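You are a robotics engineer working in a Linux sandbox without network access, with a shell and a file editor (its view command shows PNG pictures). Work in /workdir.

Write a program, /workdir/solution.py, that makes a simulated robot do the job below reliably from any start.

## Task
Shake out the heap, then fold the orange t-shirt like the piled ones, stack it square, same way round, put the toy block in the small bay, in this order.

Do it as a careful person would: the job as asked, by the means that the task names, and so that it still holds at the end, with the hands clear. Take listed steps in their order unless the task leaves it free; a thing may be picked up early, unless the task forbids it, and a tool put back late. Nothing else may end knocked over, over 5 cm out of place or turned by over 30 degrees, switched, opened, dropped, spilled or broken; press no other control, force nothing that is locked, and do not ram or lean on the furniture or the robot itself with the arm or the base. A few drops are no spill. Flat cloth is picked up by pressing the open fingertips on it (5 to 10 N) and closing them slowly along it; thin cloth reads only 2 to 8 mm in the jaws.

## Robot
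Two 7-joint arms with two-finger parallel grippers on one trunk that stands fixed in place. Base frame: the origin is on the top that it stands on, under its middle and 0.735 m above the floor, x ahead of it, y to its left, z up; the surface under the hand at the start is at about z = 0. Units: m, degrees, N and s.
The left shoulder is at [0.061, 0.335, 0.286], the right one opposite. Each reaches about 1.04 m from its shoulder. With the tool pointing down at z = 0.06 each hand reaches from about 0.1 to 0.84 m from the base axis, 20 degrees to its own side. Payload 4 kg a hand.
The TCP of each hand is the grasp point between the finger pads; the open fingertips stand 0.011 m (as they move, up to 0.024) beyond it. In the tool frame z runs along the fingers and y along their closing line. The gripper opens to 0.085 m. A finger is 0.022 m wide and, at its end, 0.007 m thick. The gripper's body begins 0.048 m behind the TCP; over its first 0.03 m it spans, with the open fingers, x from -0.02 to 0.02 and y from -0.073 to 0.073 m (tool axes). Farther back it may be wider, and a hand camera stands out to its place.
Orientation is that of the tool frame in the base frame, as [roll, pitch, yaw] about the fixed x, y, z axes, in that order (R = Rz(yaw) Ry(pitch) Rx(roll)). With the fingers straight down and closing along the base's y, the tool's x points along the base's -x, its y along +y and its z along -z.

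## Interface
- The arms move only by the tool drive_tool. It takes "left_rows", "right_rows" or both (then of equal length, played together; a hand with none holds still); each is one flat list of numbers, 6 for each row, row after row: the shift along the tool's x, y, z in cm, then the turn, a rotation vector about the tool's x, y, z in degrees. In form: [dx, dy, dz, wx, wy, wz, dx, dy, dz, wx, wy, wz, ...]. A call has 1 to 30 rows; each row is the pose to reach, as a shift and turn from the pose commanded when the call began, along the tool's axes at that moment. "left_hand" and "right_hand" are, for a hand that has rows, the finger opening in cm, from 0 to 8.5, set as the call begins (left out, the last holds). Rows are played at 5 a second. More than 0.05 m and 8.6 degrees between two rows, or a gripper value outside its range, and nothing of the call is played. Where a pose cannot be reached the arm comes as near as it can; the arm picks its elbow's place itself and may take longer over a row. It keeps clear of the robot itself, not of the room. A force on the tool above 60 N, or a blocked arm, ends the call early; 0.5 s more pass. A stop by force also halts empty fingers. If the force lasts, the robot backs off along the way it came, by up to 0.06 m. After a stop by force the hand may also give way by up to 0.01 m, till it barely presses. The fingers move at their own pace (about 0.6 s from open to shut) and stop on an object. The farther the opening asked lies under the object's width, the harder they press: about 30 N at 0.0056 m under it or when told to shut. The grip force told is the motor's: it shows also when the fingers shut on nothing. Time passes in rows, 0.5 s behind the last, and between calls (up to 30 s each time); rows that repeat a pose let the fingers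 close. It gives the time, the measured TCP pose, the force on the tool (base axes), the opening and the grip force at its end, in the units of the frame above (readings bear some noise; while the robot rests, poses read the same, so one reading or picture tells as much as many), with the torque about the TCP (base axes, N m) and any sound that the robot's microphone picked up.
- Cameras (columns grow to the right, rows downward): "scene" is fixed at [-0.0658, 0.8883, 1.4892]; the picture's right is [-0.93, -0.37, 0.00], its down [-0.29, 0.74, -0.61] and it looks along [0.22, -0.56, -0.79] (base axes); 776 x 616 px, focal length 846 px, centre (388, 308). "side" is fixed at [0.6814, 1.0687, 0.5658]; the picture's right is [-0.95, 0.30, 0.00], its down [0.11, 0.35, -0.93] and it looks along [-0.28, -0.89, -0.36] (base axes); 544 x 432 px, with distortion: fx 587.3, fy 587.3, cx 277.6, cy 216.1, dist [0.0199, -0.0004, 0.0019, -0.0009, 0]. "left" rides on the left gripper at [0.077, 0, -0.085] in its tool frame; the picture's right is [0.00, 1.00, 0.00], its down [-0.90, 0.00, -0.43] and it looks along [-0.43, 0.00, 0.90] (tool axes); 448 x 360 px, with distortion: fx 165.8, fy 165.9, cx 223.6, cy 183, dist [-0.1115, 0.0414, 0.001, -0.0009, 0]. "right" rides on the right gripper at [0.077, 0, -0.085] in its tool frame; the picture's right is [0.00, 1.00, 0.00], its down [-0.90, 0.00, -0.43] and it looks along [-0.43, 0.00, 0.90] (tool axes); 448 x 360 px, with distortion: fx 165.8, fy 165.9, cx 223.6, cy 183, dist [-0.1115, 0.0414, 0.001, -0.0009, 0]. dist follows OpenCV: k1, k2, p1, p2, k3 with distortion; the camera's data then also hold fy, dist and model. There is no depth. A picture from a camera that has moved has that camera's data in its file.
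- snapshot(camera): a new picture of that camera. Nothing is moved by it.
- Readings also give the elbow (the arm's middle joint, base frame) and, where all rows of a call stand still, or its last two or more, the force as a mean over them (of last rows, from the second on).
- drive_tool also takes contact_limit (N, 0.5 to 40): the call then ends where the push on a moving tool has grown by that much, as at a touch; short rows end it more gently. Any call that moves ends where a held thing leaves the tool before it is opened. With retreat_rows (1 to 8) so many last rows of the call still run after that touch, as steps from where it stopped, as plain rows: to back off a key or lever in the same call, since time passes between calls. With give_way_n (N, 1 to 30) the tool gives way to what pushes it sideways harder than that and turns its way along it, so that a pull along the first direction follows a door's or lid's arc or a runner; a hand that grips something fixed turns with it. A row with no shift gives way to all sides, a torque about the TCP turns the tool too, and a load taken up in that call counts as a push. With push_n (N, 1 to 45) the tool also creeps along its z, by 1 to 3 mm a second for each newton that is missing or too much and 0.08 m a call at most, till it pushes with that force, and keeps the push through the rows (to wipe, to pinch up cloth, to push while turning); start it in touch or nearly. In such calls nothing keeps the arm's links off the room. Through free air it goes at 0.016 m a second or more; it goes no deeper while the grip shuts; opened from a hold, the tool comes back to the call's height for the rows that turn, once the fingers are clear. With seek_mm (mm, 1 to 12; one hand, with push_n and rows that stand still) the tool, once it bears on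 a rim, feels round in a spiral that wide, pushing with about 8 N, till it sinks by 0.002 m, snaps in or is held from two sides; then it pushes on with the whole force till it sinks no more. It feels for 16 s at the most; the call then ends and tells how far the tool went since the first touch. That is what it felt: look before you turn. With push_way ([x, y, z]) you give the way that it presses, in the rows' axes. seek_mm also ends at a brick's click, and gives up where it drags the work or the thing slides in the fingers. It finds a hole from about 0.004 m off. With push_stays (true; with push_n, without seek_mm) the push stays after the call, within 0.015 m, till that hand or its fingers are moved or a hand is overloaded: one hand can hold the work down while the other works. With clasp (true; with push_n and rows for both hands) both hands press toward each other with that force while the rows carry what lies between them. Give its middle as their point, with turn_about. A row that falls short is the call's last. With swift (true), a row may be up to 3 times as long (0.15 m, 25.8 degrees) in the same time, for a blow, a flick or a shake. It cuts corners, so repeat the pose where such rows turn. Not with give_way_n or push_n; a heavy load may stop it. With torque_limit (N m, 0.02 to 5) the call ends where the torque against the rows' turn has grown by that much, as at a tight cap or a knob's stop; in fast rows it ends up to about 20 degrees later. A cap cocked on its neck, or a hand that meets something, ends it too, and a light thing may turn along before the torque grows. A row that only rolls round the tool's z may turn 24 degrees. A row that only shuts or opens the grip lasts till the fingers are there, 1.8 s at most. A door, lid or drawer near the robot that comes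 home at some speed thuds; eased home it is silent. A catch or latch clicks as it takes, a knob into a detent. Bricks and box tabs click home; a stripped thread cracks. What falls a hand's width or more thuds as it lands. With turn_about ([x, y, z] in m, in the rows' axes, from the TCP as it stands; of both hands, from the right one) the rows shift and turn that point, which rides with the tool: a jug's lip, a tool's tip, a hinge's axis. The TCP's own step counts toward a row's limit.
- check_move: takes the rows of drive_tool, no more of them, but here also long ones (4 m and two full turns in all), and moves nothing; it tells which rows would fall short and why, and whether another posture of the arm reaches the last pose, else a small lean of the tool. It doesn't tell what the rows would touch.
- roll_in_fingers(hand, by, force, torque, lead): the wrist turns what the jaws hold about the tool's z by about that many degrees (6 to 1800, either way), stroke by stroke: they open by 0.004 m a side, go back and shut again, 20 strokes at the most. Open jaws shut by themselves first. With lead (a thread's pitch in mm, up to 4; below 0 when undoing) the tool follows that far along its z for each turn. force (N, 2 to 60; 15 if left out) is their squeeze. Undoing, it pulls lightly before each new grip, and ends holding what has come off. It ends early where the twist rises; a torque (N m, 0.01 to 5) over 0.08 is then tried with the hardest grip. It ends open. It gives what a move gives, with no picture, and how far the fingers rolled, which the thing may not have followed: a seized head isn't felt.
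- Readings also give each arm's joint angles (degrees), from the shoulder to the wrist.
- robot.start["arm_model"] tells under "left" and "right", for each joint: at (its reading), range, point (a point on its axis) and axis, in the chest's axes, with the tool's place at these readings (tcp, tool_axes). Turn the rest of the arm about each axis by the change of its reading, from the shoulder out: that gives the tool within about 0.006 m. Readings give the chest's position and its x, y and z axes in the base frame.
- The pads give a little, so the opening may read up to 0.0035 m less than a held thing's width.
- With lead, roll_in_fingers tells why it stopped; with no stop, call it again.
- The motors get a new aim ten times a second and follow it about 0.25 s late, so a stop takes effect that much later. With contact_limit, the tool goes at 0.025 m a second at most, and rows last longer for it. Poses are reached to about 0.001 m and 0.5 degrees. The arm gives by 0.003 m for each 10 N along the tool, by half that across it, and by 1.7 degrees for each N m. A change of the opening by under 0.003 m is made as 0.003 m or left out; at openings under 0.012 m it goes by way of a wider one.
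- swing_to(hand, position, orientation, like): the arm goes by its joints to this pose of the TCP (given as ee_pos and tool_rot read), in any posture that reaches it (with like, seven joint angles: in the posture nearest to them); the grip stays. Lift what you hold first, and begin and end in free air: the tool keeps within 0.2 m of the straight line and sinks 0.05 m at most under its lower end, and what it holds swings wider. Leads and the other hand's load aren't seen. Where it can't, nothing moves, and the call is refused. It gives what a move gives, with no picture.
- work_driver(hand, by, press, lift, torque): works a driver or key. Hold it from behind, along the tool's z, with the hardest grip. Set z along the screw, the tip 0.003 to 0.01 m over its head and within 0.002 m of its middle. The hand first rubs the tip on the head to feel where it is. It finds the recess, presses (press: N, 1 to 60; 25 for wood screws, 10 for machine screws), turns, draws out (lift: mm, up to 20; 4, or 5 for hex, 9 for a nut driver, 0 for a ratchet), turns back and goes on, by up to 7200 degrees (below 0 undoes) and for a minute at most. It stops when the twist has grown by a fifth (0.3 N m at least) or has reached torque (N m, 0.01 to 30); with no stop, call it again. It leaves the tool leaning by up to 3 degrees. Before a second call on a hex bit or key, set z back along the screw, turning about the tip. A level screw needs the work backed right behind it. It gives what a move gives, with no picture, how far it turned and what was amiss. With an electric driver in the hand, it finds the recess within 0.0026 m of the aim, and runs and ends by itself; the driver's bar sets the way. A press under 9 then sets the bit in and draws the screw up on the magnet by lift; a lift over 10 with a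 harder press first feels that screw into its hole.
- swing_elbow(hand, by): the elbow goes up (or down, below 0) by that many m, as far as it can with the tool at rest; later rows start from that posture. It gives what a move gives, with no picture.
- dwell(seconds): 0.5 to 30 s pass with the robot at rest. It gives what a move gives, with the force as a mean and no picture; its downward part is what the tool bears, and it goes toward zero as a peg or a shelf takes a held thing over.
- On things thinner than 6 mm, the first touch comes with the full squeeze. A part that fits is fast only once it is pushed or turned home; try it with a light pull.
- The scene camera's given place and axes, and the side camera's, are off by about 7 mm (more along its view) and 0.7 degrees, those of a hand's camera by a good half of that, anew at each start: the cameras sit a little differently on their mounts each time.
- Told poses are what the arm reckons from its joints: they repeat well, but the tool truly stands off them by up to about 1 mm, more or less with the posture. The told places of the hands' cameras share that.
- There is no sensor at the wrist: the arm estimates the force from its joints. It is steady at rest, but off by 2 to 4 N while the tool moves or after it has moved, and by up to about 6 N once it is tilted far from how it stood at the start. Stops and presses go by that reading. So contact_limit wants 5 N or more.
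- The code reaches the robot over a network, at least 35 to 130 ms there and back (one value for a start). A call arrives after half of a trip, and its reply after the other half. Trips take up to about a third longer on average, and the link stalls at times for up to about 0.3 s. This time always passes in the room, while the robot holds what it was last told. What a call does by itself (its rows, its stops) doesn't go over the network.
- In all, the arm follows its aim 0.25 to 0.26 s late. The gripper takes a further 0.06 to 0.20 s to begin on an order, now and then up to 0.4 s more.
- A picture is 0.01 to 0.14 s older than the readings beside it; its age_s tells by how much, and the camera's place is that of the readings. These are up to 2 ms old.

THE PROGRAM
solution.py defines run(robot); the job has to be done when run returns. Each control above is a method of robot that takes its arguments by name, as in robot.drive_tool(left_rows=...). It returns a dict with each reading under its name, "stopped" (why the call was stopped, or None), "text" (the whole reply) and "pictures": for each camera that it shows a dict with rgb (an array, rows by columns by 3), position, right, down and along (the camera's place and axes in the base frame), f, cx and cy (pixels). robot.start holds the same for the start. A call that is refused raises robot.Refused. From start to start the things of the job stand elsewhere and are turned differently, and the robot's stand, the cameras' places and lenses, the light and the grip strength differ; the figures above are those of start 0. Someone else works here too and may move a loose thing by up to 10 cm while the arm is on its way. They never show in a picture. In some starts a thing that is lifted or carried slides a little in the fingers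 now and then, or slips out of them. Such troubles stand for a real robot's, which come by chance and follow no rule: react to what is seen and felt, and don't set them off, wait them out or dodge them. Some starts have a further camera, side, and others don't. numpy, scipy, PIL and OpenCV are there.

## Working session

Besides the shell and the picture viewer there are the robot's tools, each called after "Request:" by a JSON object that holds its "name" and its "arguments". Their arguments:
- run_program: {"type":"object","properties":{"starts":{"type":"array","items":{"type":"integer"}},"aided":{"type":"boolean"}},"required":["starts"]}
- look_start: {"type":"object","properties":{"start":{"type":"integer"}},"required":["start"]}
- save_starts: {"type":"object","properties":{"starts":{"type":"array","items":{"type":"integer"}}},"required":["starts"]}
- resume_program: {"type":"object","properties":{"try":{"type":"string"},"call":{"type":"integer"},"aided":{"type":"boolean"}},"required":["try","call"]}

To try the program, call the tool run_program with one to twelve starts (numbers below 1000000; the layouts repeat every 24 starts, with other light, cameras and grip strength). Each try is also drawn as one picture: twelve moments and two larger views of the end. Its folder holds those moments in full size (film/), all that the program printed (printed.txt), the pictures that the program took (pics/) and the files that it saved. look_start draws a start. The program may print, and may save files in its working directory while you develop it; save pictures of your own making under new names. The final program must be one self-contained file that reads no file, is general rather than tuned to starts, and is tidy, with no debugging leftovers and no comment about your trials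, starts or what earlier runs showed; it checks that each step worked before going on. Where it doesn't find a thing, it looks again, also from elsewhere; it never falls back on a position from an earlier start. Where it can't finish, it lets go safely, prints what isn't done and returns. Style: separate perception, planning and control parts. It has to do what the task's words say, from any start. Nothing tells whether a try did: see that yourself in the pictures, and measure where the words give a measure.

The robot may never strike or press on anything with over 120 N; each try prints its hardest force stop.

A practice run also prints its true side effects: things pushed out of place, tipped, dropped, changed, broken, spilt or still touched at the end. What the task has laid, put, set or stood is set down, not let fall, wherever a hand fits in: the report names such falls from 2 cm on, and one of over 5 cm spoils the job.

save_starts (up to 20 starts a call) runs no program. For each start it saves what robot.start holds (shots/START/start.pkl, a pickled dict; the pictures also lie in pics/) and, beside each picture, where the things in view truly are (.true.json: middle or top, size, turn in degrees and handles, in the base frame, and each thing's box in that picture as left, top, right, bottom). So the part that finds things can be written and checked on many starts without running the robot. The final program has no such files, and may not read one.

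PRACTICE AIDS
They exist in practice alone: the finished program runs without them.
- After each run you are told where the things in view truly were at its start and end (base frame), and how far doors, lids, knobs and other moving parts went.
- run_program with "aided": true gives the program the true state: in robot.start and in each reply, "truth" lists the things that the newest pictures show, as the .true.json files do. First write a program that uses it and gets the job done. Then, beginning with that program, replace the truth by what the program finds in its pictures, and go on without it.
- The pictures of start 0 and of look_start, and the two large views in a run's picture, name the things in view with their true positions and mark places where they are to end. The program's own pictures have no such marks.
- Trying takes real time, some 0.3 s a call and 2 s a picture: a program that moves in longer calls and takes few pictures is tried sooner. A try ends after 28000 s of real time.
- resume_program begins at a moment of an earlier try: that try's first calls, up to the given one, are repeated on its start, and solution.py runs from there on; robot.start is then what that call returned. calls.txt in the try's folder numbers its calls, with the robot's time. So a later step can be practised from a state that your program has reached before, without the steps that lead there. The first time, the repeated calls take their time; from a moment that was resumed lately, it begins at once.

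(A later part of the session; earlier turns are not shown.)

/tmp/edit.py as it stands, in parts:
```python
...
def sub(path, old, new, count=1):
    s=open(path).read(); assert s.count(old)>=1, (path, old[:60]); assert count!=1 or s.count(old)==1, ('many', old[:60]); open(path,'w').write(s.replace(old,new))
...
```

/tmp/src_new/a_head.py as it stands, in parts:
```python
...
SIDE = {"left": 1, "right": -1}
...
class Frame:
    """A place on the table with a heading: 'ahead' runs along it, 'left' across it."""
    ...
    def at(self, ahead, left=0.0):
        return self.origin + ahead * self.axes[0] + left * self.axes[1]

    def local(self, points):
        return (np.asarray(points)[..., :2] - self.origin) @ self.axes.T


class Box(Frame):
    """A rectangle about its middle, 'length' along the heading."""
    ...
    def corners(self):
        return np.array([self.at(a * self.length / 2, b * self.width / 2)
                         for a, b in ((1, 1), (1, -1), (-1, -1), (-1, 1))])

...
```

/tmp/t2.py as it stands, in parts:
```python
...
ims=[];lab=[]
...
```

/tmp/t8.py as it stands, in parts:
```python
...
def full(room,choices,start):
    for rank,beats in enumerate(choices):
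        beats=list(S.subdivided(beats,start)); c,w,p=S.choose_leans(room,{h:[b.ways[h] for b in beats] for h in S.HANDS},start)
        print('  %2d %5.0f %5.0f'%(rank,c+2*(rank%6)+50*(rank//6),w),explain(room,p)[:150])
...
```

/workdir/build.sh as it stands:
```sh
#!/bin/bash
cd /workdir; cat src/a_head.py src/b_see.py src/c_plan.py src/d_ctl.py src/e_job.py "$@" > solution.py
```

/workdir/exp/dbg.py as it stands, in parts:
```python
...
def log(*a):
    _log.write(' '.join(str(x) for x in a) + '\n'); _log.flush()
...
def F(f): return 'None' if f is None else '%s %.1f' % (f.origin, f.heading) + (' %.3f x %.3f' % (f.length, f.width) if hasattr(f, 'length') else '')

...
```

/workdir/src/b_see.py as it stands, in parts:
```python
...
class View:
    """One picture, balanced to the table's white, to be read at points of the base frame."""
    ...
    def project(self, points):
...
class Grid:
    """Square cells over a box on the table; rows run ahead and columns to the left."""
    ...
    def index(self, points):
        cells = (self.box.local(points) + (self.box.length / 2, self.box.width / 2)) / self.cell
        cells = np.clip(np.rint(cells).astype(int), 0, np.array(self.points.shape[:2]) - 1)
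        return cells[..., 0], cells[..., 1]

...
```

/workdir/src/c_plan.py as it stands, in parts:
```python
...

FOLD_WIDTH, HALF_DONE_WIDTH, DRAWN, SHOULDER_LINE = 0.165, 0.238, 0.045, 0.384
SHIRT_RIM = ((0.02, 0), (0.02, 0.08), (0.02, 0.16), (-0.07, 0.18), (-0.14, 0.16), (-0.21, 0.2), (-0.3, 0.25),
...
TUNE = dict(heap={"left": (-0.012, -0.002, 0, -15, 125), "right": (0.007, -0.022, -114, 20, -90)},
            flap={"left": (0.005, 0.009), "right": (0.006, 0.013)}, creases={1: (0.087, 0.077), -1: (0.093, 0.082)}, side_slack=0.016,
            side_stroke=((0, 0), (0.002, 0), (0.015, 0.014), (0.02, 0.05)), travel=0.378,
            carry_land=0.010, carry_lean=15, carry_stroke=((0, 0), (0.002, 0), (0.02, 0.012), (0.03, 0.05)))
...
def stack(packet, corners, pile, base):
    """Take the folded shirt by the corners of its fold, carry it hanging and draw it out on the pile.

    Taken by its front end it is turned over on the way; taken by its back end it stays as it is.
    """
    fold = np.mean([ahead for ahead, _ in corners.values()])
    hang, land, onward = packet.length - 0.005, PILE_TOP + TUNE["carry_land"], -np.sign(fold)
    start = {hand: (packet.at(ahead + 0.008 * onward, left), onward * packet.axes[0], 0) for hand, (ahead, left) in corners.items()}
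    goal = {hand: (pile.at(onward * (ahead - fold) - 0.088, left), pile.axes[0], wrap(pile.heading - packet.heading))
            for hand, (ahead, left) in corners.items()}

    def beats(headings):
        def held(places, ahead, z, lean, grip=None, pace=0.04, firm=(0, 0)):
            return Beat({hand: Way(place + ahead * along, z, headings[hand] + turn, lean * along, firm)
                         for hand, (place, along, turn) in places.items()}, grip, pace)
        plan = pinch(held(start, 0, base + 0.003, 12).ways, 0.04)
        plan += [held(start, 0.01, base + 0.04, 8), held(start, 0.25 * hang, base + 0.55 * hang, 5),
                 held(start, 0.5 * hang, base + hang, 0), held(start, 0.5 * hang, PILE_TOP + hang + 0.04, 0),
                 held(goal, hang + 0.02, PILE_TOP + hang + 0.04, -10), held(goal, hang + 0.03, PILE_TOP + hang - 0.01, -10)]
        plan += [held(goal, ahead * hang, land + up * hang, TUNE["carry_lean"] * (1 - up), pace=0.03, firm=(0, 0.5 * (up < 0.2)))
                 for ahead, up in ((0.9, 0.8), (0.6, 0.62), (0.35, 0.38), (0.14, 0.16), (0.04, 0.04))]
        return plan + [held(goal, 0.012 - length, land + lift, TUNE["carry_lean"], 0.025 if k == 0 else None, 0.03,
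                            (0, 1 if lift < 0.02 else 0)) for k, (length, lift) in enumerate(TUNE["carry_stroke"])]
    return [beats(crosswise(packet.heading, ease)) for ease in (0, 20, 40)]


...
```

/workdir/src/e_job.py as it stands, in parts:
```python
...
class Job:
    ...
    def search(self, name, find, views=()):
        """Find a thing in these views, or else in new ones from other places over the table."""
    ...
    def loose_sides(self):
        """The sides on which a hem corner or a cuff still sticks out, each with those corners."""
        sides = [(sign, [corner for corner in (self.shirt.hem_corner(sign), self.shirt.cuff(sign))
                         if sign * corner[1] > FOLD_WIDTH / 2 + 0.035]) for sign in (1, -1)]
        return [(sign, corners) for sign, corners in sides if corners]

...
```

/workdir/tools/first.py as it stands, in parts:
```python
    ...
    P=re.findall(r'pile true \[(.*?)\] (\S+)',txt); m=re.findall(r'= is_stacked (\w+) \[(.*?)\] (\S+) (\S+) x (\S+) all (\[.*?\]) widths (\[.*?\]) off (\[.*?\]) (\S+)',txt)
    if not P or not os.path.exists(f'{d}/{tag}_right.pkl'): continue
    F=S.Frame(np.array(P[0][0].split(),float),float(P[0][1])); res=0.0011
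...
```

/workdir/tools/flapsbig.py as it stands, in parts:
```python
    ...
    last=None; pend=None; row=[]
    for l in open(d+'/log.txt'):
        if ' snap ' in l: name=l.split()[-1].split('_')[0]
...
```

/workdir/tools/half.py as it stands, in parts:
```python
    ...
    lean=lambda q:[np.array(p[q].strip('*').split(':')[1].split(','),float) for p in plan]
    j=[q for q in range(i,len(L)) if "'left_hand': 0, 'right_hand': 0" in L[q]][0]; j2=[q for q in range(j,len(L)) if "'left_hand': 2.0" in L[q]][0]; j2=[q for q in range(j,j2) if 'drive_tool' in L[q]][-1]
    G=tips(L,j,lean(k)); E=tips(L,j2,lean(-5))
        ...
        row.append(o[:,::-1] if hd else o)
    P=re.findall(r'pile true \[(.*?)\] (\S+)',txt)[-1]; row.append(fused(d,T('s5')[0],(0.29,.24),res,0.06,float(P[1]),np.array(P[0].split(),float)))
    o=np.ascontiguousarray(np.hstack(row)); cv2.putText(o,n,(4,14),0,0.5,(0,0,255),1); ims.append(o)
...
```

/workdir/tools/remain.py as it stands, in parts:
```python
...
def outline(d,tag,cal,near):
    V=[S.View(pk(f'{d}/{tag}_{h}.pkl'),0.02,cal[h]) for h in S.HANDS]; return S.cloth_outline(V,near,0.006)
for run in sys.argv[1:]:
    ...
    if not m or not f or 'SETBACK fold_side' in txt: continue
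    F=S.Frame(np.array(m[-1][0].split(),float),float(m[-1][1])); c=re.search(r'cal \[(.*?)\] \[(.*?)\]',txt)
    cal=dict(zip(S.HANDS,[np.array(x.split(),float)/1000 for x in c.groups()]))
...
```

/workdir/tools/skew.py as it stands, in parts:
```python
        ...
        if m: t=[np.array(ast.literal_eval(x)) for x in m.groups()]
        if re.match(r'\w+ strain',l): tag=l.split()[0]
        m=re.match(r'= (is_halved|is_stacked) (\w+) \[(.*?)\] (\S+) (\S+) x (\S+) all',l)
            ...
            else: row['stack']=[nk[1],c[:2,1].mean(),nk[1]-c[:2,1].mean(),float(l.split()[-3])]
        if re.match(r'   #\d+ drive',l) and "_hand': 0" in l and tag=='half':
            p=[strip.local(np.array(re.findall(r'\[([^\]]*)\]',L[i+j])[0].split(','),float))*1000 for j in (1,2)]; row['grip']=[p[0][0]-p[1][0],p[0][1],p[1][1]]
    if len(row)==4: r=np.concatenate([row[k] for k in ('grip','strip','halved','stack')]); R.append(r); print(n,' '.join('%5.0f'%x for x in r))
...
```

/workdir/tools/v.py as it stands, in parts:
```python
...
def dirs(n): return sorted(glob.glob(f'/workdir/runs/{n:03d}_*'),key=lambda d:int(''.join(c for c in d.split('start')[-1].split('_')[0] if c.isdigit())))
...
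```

View /workdir/out/a.png

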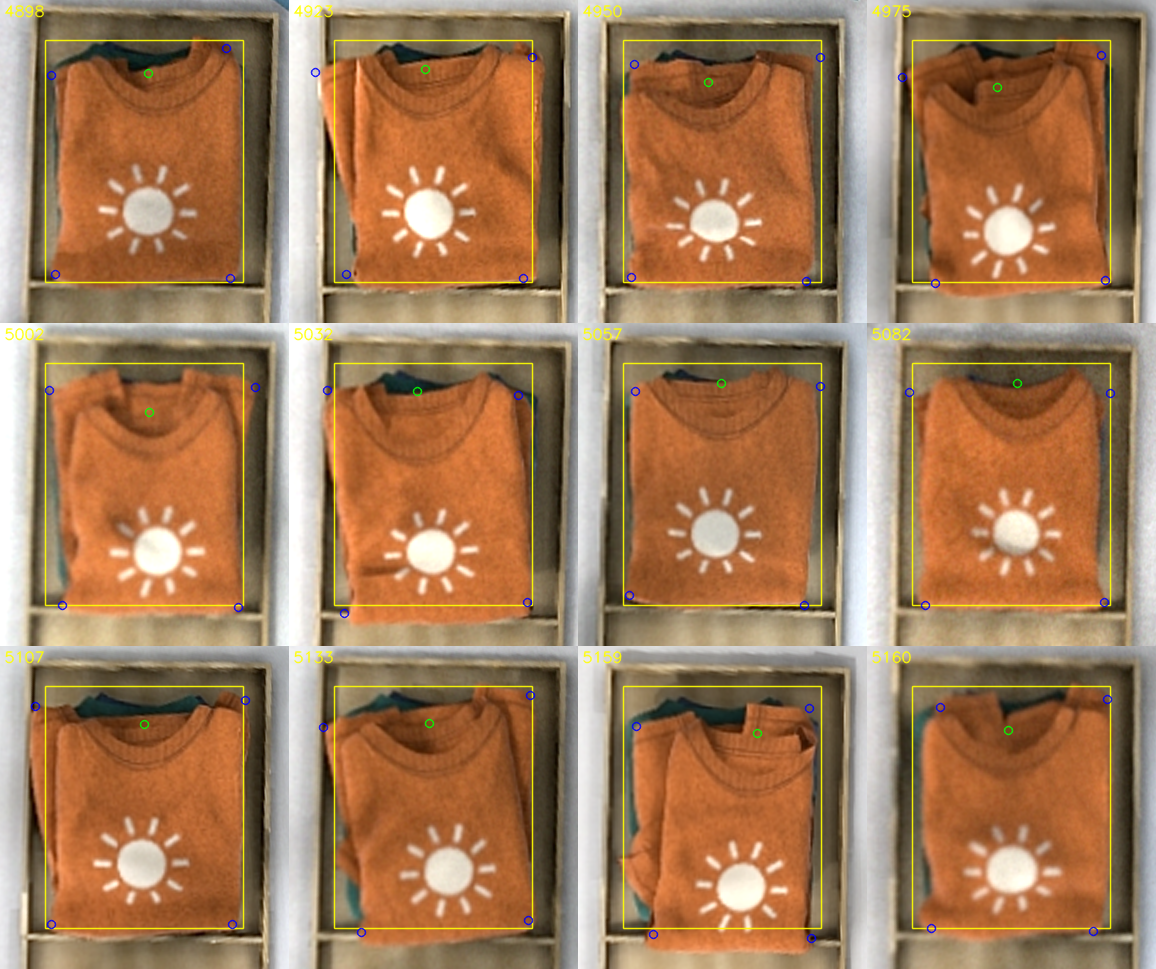

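View /workdir/out/b.png

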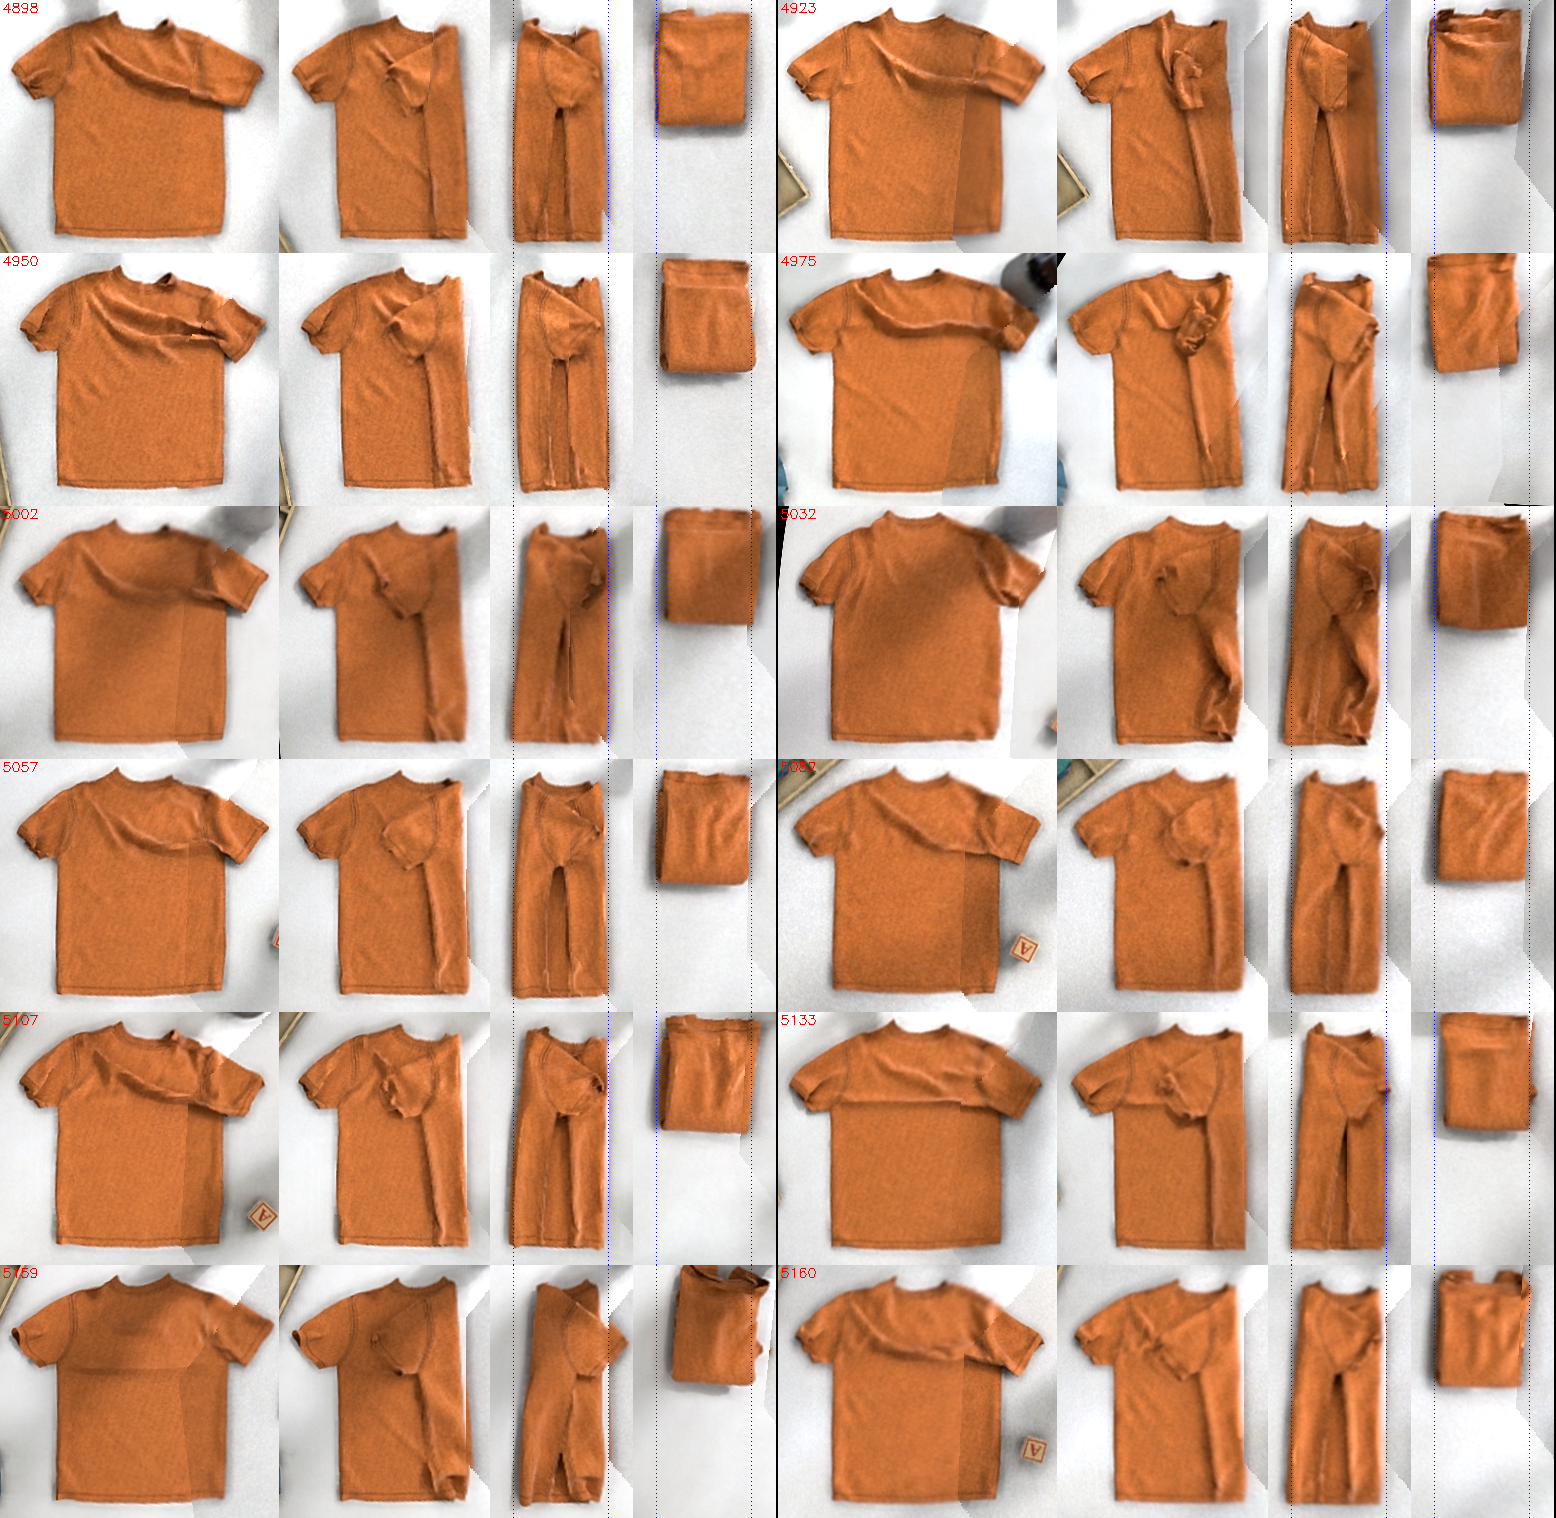

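```bash
cd /workdir && cat tools/flapsbig.py; cat > tools/shoulder.py <<'EOF'
"""python -m tools.shoulder RUN starts: the flap with the pinches, and the shoulders after it was turned back"""
from tools.s import *
import re
S=mod(); ims=[]; res=float(os.environ.get('RES',0.0008))
def ortho(d,tag,cal,F,size,z=0.006):
    g=S.Grid(S.Box(F.origin,F.heading,*size),res); X=np.dstack([g.points,np.full(g.points.shape[:2],z)]); out=np.zeros(X.shape); left=F.local(g.points)[...,1]
    for h in S.HANDS:
        v=S.View(pk(f'{d}/{tag}_{h}.pkl'),0.02,cal[h]); u,w=v.project(X); im=cv2.remap(v.camera['rgb'].astype(np.float32),u,w,cv2.INTER_CUBIC)*np.median(v.image/(v.camera['rgb']+4.),axis=(0,1))
        k=left*S.SIDE[h]>=0; out[k]=im[k]
    return np.ascontiguousarray(np.clip((out-0.05)*300,0,255).astype(np.uint8)[...,::-1]),g
for d in dirs(int(sys.argv[1])):
    n=d.split('start')[-1]
    if sys.argv[2:] and n not in sys.argv[2:]: continue
    txt=open(d+'/log.txt').read(); L=txt.split('\n'); c=re.search(r'cal \[(.*?)\] \[(.*?)\]',txt); cal=dict(zip(S.HANDS,[np.array(x.split(),float)/1000 for x in c.groups()]))
    tag=''; pins=[]; rel=None
    for i,l in enumerate(L):
        if ' snap ' in l: name=l.split()[-1].split('_')[0]
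        m=re.match(r'= is_spread \w+ \[(.*?)\] (\S+)',l)
        if m and tag=='flap': after=name; break
        if m: F=S.Frame(np.array(m[1].split(),float),float(m[2])); before=name
        if re.match(r'\w+ strain',l) and tag!='flap': tag=l.split()[0]
        if tag=='flap' and re.match(r'   #\d+ drive',l):
            P=[np.array(re.findall(r'\[([^\]]*)\]',L[i+j])[0].split(','),float) for j in (1,2)]; W=[float(re.search(r' w (\S+)',L[i+j])[1])*1000 for j in (1,2)]
            if "_hand': 0" in l: pins=P; w0=W
            elif "_hand': 2.0" in l and rel is None and pins: rel=last; w1=lastw
            last=P; lastw=W
    a,ga=ortho(d,before,cal,S.Frame(F.at(-0.215),F.heading),(0.2,0.52)); b,gb=ortho(d,after,cal,S.Frame(F.at(-0.365),F.heading),(0.2,0.52))
    for p in pins:
        for k in (-0.014,0.014): q=[p[:2]+k*F.axes[0]+s*0.011*F.axes[1] for s in (1,-1)]; cv2.line(a,*[tuple(int(x) for x in ga.index(x)[::-1]) for x in q],(255,0,0),1)
    for p in rel: cv2.circle(b,tuple(int(x) for x in gb.index(p)[::-1]),3,(255,0,0),1)
    o=np.hstack([a,b]); cv2.putText(o,'%s R %.1f>%.1f L %.1f>%.1f'%(n,w0[1],w1[1],w0[0],w1[0]),(2,14),0,0.5,(0,0,255),1); ims.append(o)
cv2.imwrite('out/a.png',np.vstack(ims))
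EOF
python -m tools.shoulder 031 4898 4950 4975 5032 5107 5160
```

```text
"""python -m tools.flaps16 RUN: the look before and after each flap"""
from tools.s import *
from tools.stages import fused
import re
S=mod(); ims=[]; res=0.0016
for d in dirs(int(sys.argv[1])):
    n=d.split('start')[-1]
    if sys.argv[2:] and n not in sys.argv[2:]: continue
    last=None; pend=None; row=[]
    for l in open(d+'/log.txt'):
        if ' snap ' in l: name=l.split()[-1].split('_')[0]
        m=re.match(r'= is_spread (\w+) \[(.*?)\] (\S+) w (\S+) len (\S+)',l)
        if m:
            F=S.Frame(np.array(m[2].split(),float),float(m[3])); cur=(name,F,m[5])
            if pend:
                for (t,F,L),h,c in ((last,0.34,-0.16),(cur,0.44,-0.21)):
                    pass
                a=fused(d,last[0],(0.2,0.56),res,0.006,last[1].heading+180,last[1].at(-0.23)); b=fused(d,cur[0],(0.24,0.56),res,0.006,cur[1].heading+180,cur[1].at(-0.32))
                o=np.vstack([a,b]); cv2.putText(o,'%s %s %s>%s'%(n,pend,last[2],cur[2]),(2,11),0,0.4,(0,0,255),1); row.append(o); pend=None
            last=cur
        if l.startswith('flap strain'): pend=pend or 'f'
        if l.startswith('FLAP'): pend='F'+l.split()[1]
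    ims+=(row+[np.zeros_like(row[0])]*3)[:3] if sys.argv[1]=='16' and row else row
cv2.imwrite('out/a.png',mont(ims,4,1.0,['']*len(ims)))
```

View /workdir/out/a.png

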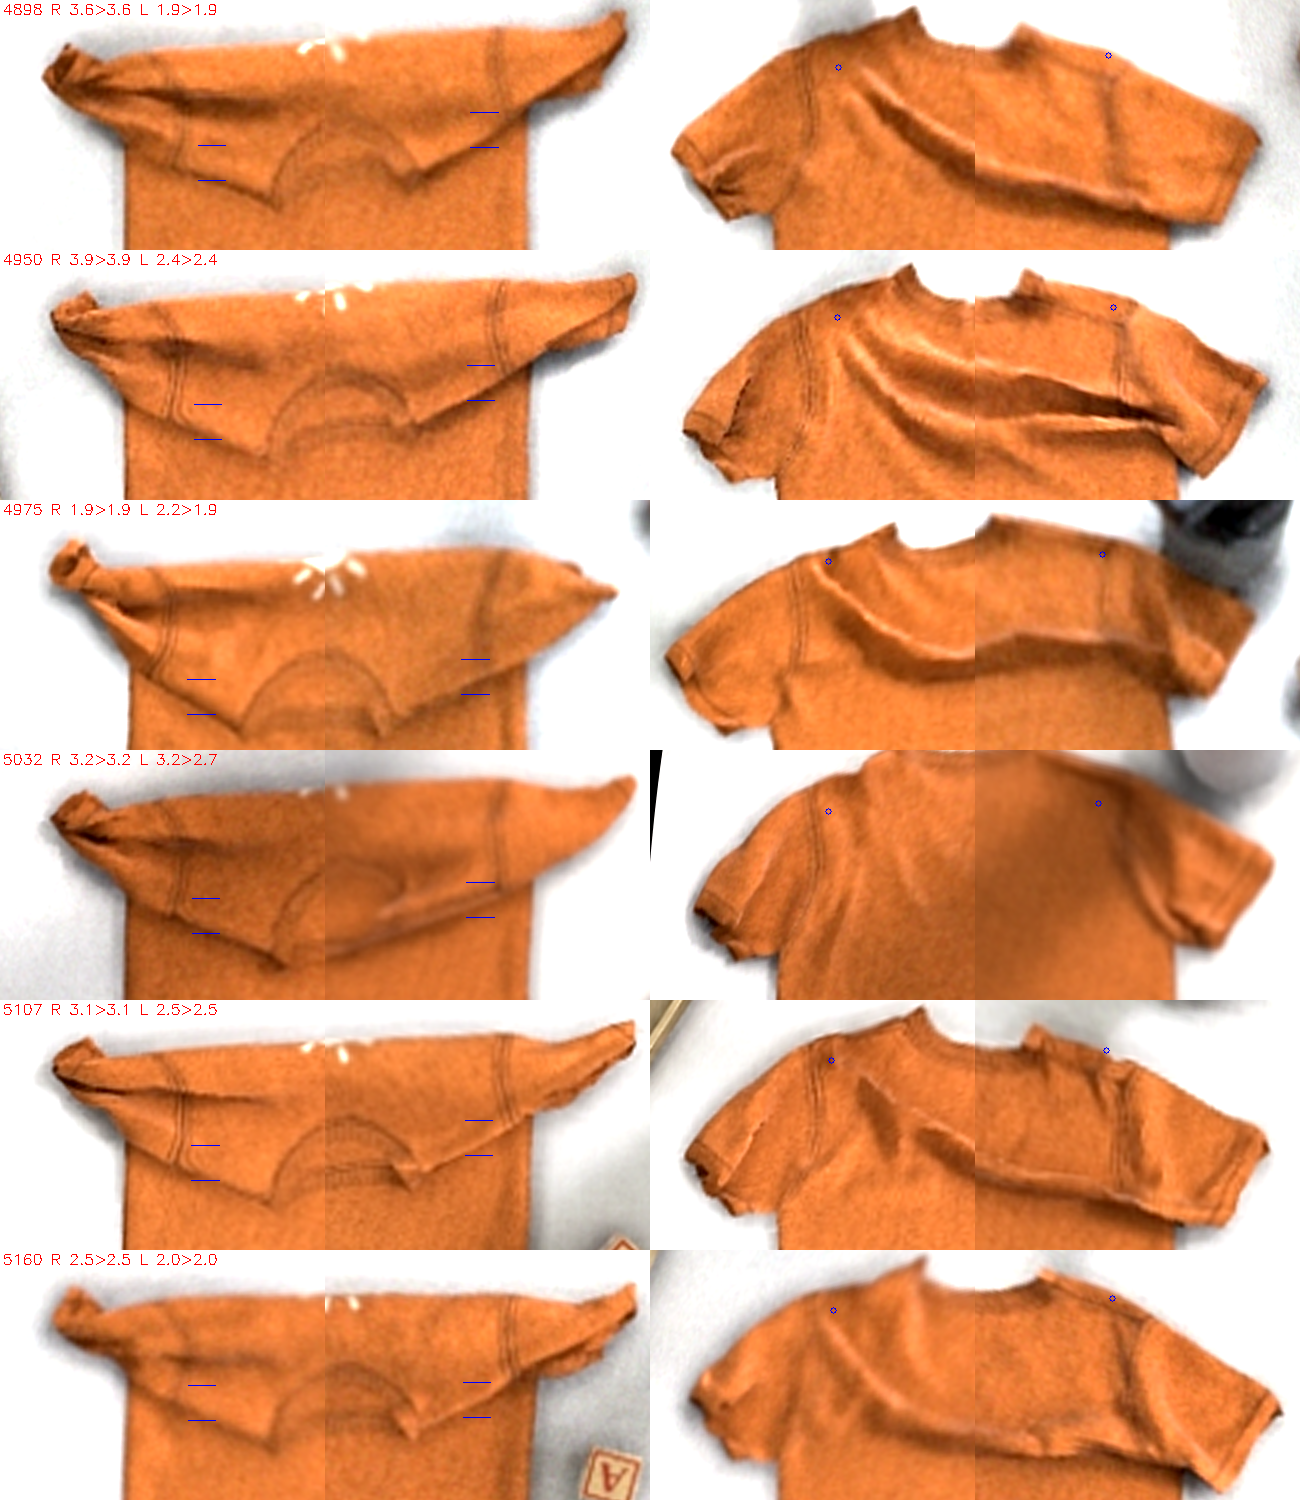

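```bash
cd /workdir && cat > tools/ref.py <<'EOF'
from tools.s import *
from tools.stages import fused
import re
S=mod(); ims=[]
for n in sys.argv[2:]:
    d=f'runs/{int(sys.argv[1]):03d}_start{n}'; txt=open(d+'/log.txt').read(); P=re.findall(r'pile true \[(.*?)\] (\S+)',txt)[-1]; P=S.Frame(np.array(P[0].split(),float),float(P[1]))
    c=re.search(r'cal \[(.*?)\] \[(.*?)\]',txt); cal=np.array(c[2].split(),float)/1000; res=0.0006; col=[]
    for tag,z,gain in (('stack',0.042,480),('s5',0.066,280)):
        v=S.View(pk(f'{d}/{tag}_right.pkl'),0.02,cal); g=S.Grid(S.Box(P.origin,P.heading,.28,.25),res); u,w=v.project(np.dstack([g.points,np.full(g.points.shape[:2],z)]))
        im=cv2.remap(v.camera['rgb'].astype(np.float32),u,w,cv2.INTER_CUBIC)*np.median(v.image/(v.camera['rgb']+4.),axis=(0,1)); o=np.ascontiguousarray(np.clip(im*gain,0,255).astype(np.uint8)[...,::-1])
        cv2.polylines(o,[np.c_[g.index(S.Box(P.origin,P.heading,.229,.189).corners())[::-1]].astype(np.int32)],True,(0,0,255),1); col.append(o[::-1,::-1])
    ims.append(np.vstack(col))
cv2.imwrite('out/a.png',np.hstack(ims))
EOF
python -m tools.ref 31 4923 5057 5082
```

```text
(no output)
```

View /workdir/out/a.png

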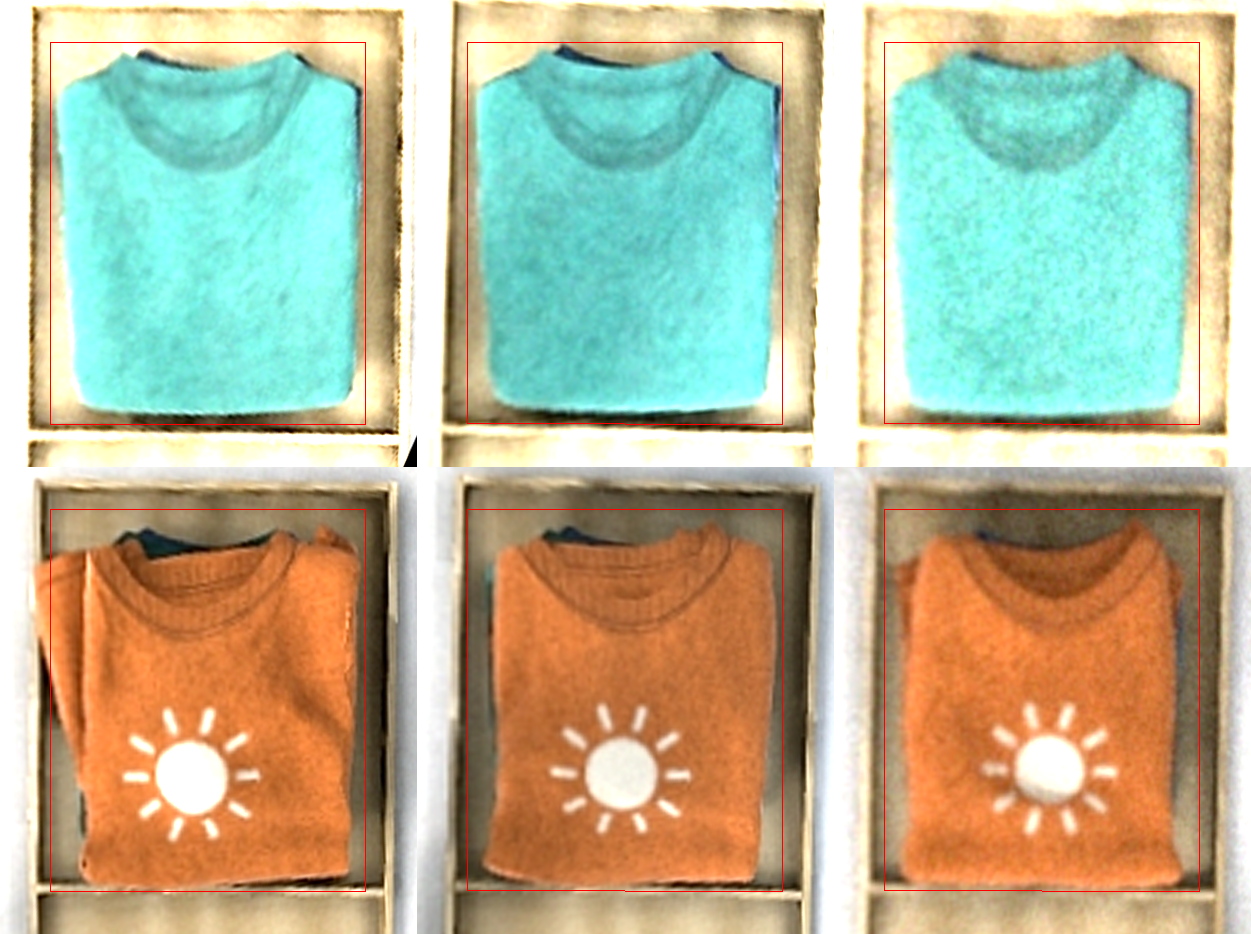

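```bash
cd /workdir && python - <<'EOF'
exec(open('/tmp/edit.py').read())
C='src/c_plan.py'; J='src/e_job.py'
sub(C,'creases={1: (0.087, 0.077), -1: (0.093, 0.082)}','creases={1: (0.082, 0.090), -1: (0.088, 0.094)}')
sub(C,'travel=0.378','travel=0.357')
sub(C,'(ahead - fold) - 0.088','(ahead - fold) - 0.084')
sub(C,'0.165, 0.238, 0.045, 0.384','0.175, 0.2415, 0.045, 0.384')
sub(J,'FOLD_WIDTH / 2 + 0.035','FOLD_WIDTH / 2 + 0.032')
EOF
cat > exp/vary32.py <<'EOF'

def VARY(k):
    global TILT
    TILT, TUNE['flap']['left'] = [(0, (0.005, 0.009)), (-7, (0.0045, 0.009)), (-12, (0.004, 0.010))][k % 3]
_oc = open_collar
def open_collar(shirt, seams):
    choices = _oc(shirt, seams)
    for beats in choices:
        for b in beats[:5]: b.ways['left'] = b.ways['left']._replace(lean=-TILT * shirt.axes[0])
    return choices
EOF
./build.sh exp/dbg.py exp/vary32.py && timeout 500 python -m tools.mock2 25 2>&1 | tail -3; grep -A3 "^flap strain" /tmp/mock_start25/log.txt | cut -c1-250; grep -A12 "^flap strain" /tmp/mock_start25/log.txt | grep "^     [lr] " | cut -c1-250
```

```text
The shirt is folded and stacked, and the block is in the small bay.
25 ['laid [0.612 0.205] 24.0 pile true [ 0.399 -0.337] 14.0 '] side:10 side:15 [] t=164 26s
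flap strain 0 choices 3 clear 3
   #37 check_move 19 {} t None real 0 None
      check every row is in reach
     l 77:-3,-9 41:-1,-6 5:1,-3 -30:4,0 -66:6,3 -66:6,3 -66:2,12 -66:2,12 -66:2,12* -66:1,11 -66:-6,8 -66:-3,10 -66:0,11 -66:2,12 -66:5,14 -66:5,14 -66:5,14 -66:5,14 -66:5,14
     l 77:-3,-9 41:-1,-6 5:1,-3 -30:4,0 -66:6,3 -66:6,3 -66:2,12 -66:2,12 -66:2,12* -66:1,11 -66:-6,8 -66:-3,10 -66:0,11 -66:2,12 -66:5,14 -66:5,14 -66:5,14 -66:5,14 -66:5,14
     r -66:-3,6 -66:-2,4 -66:-1,3 -66:-1,1 -66:0,0 -66:0,0 -66:0,0 -66:0,0 -66:0,0* -66:-4,-2 -66:-11,-5 -66:-8,-4 -66:-6,-2 -66:-3,-1 -66:0,0 -66:0,0 -66:0,0 -66:0,0 -66:0,0
```

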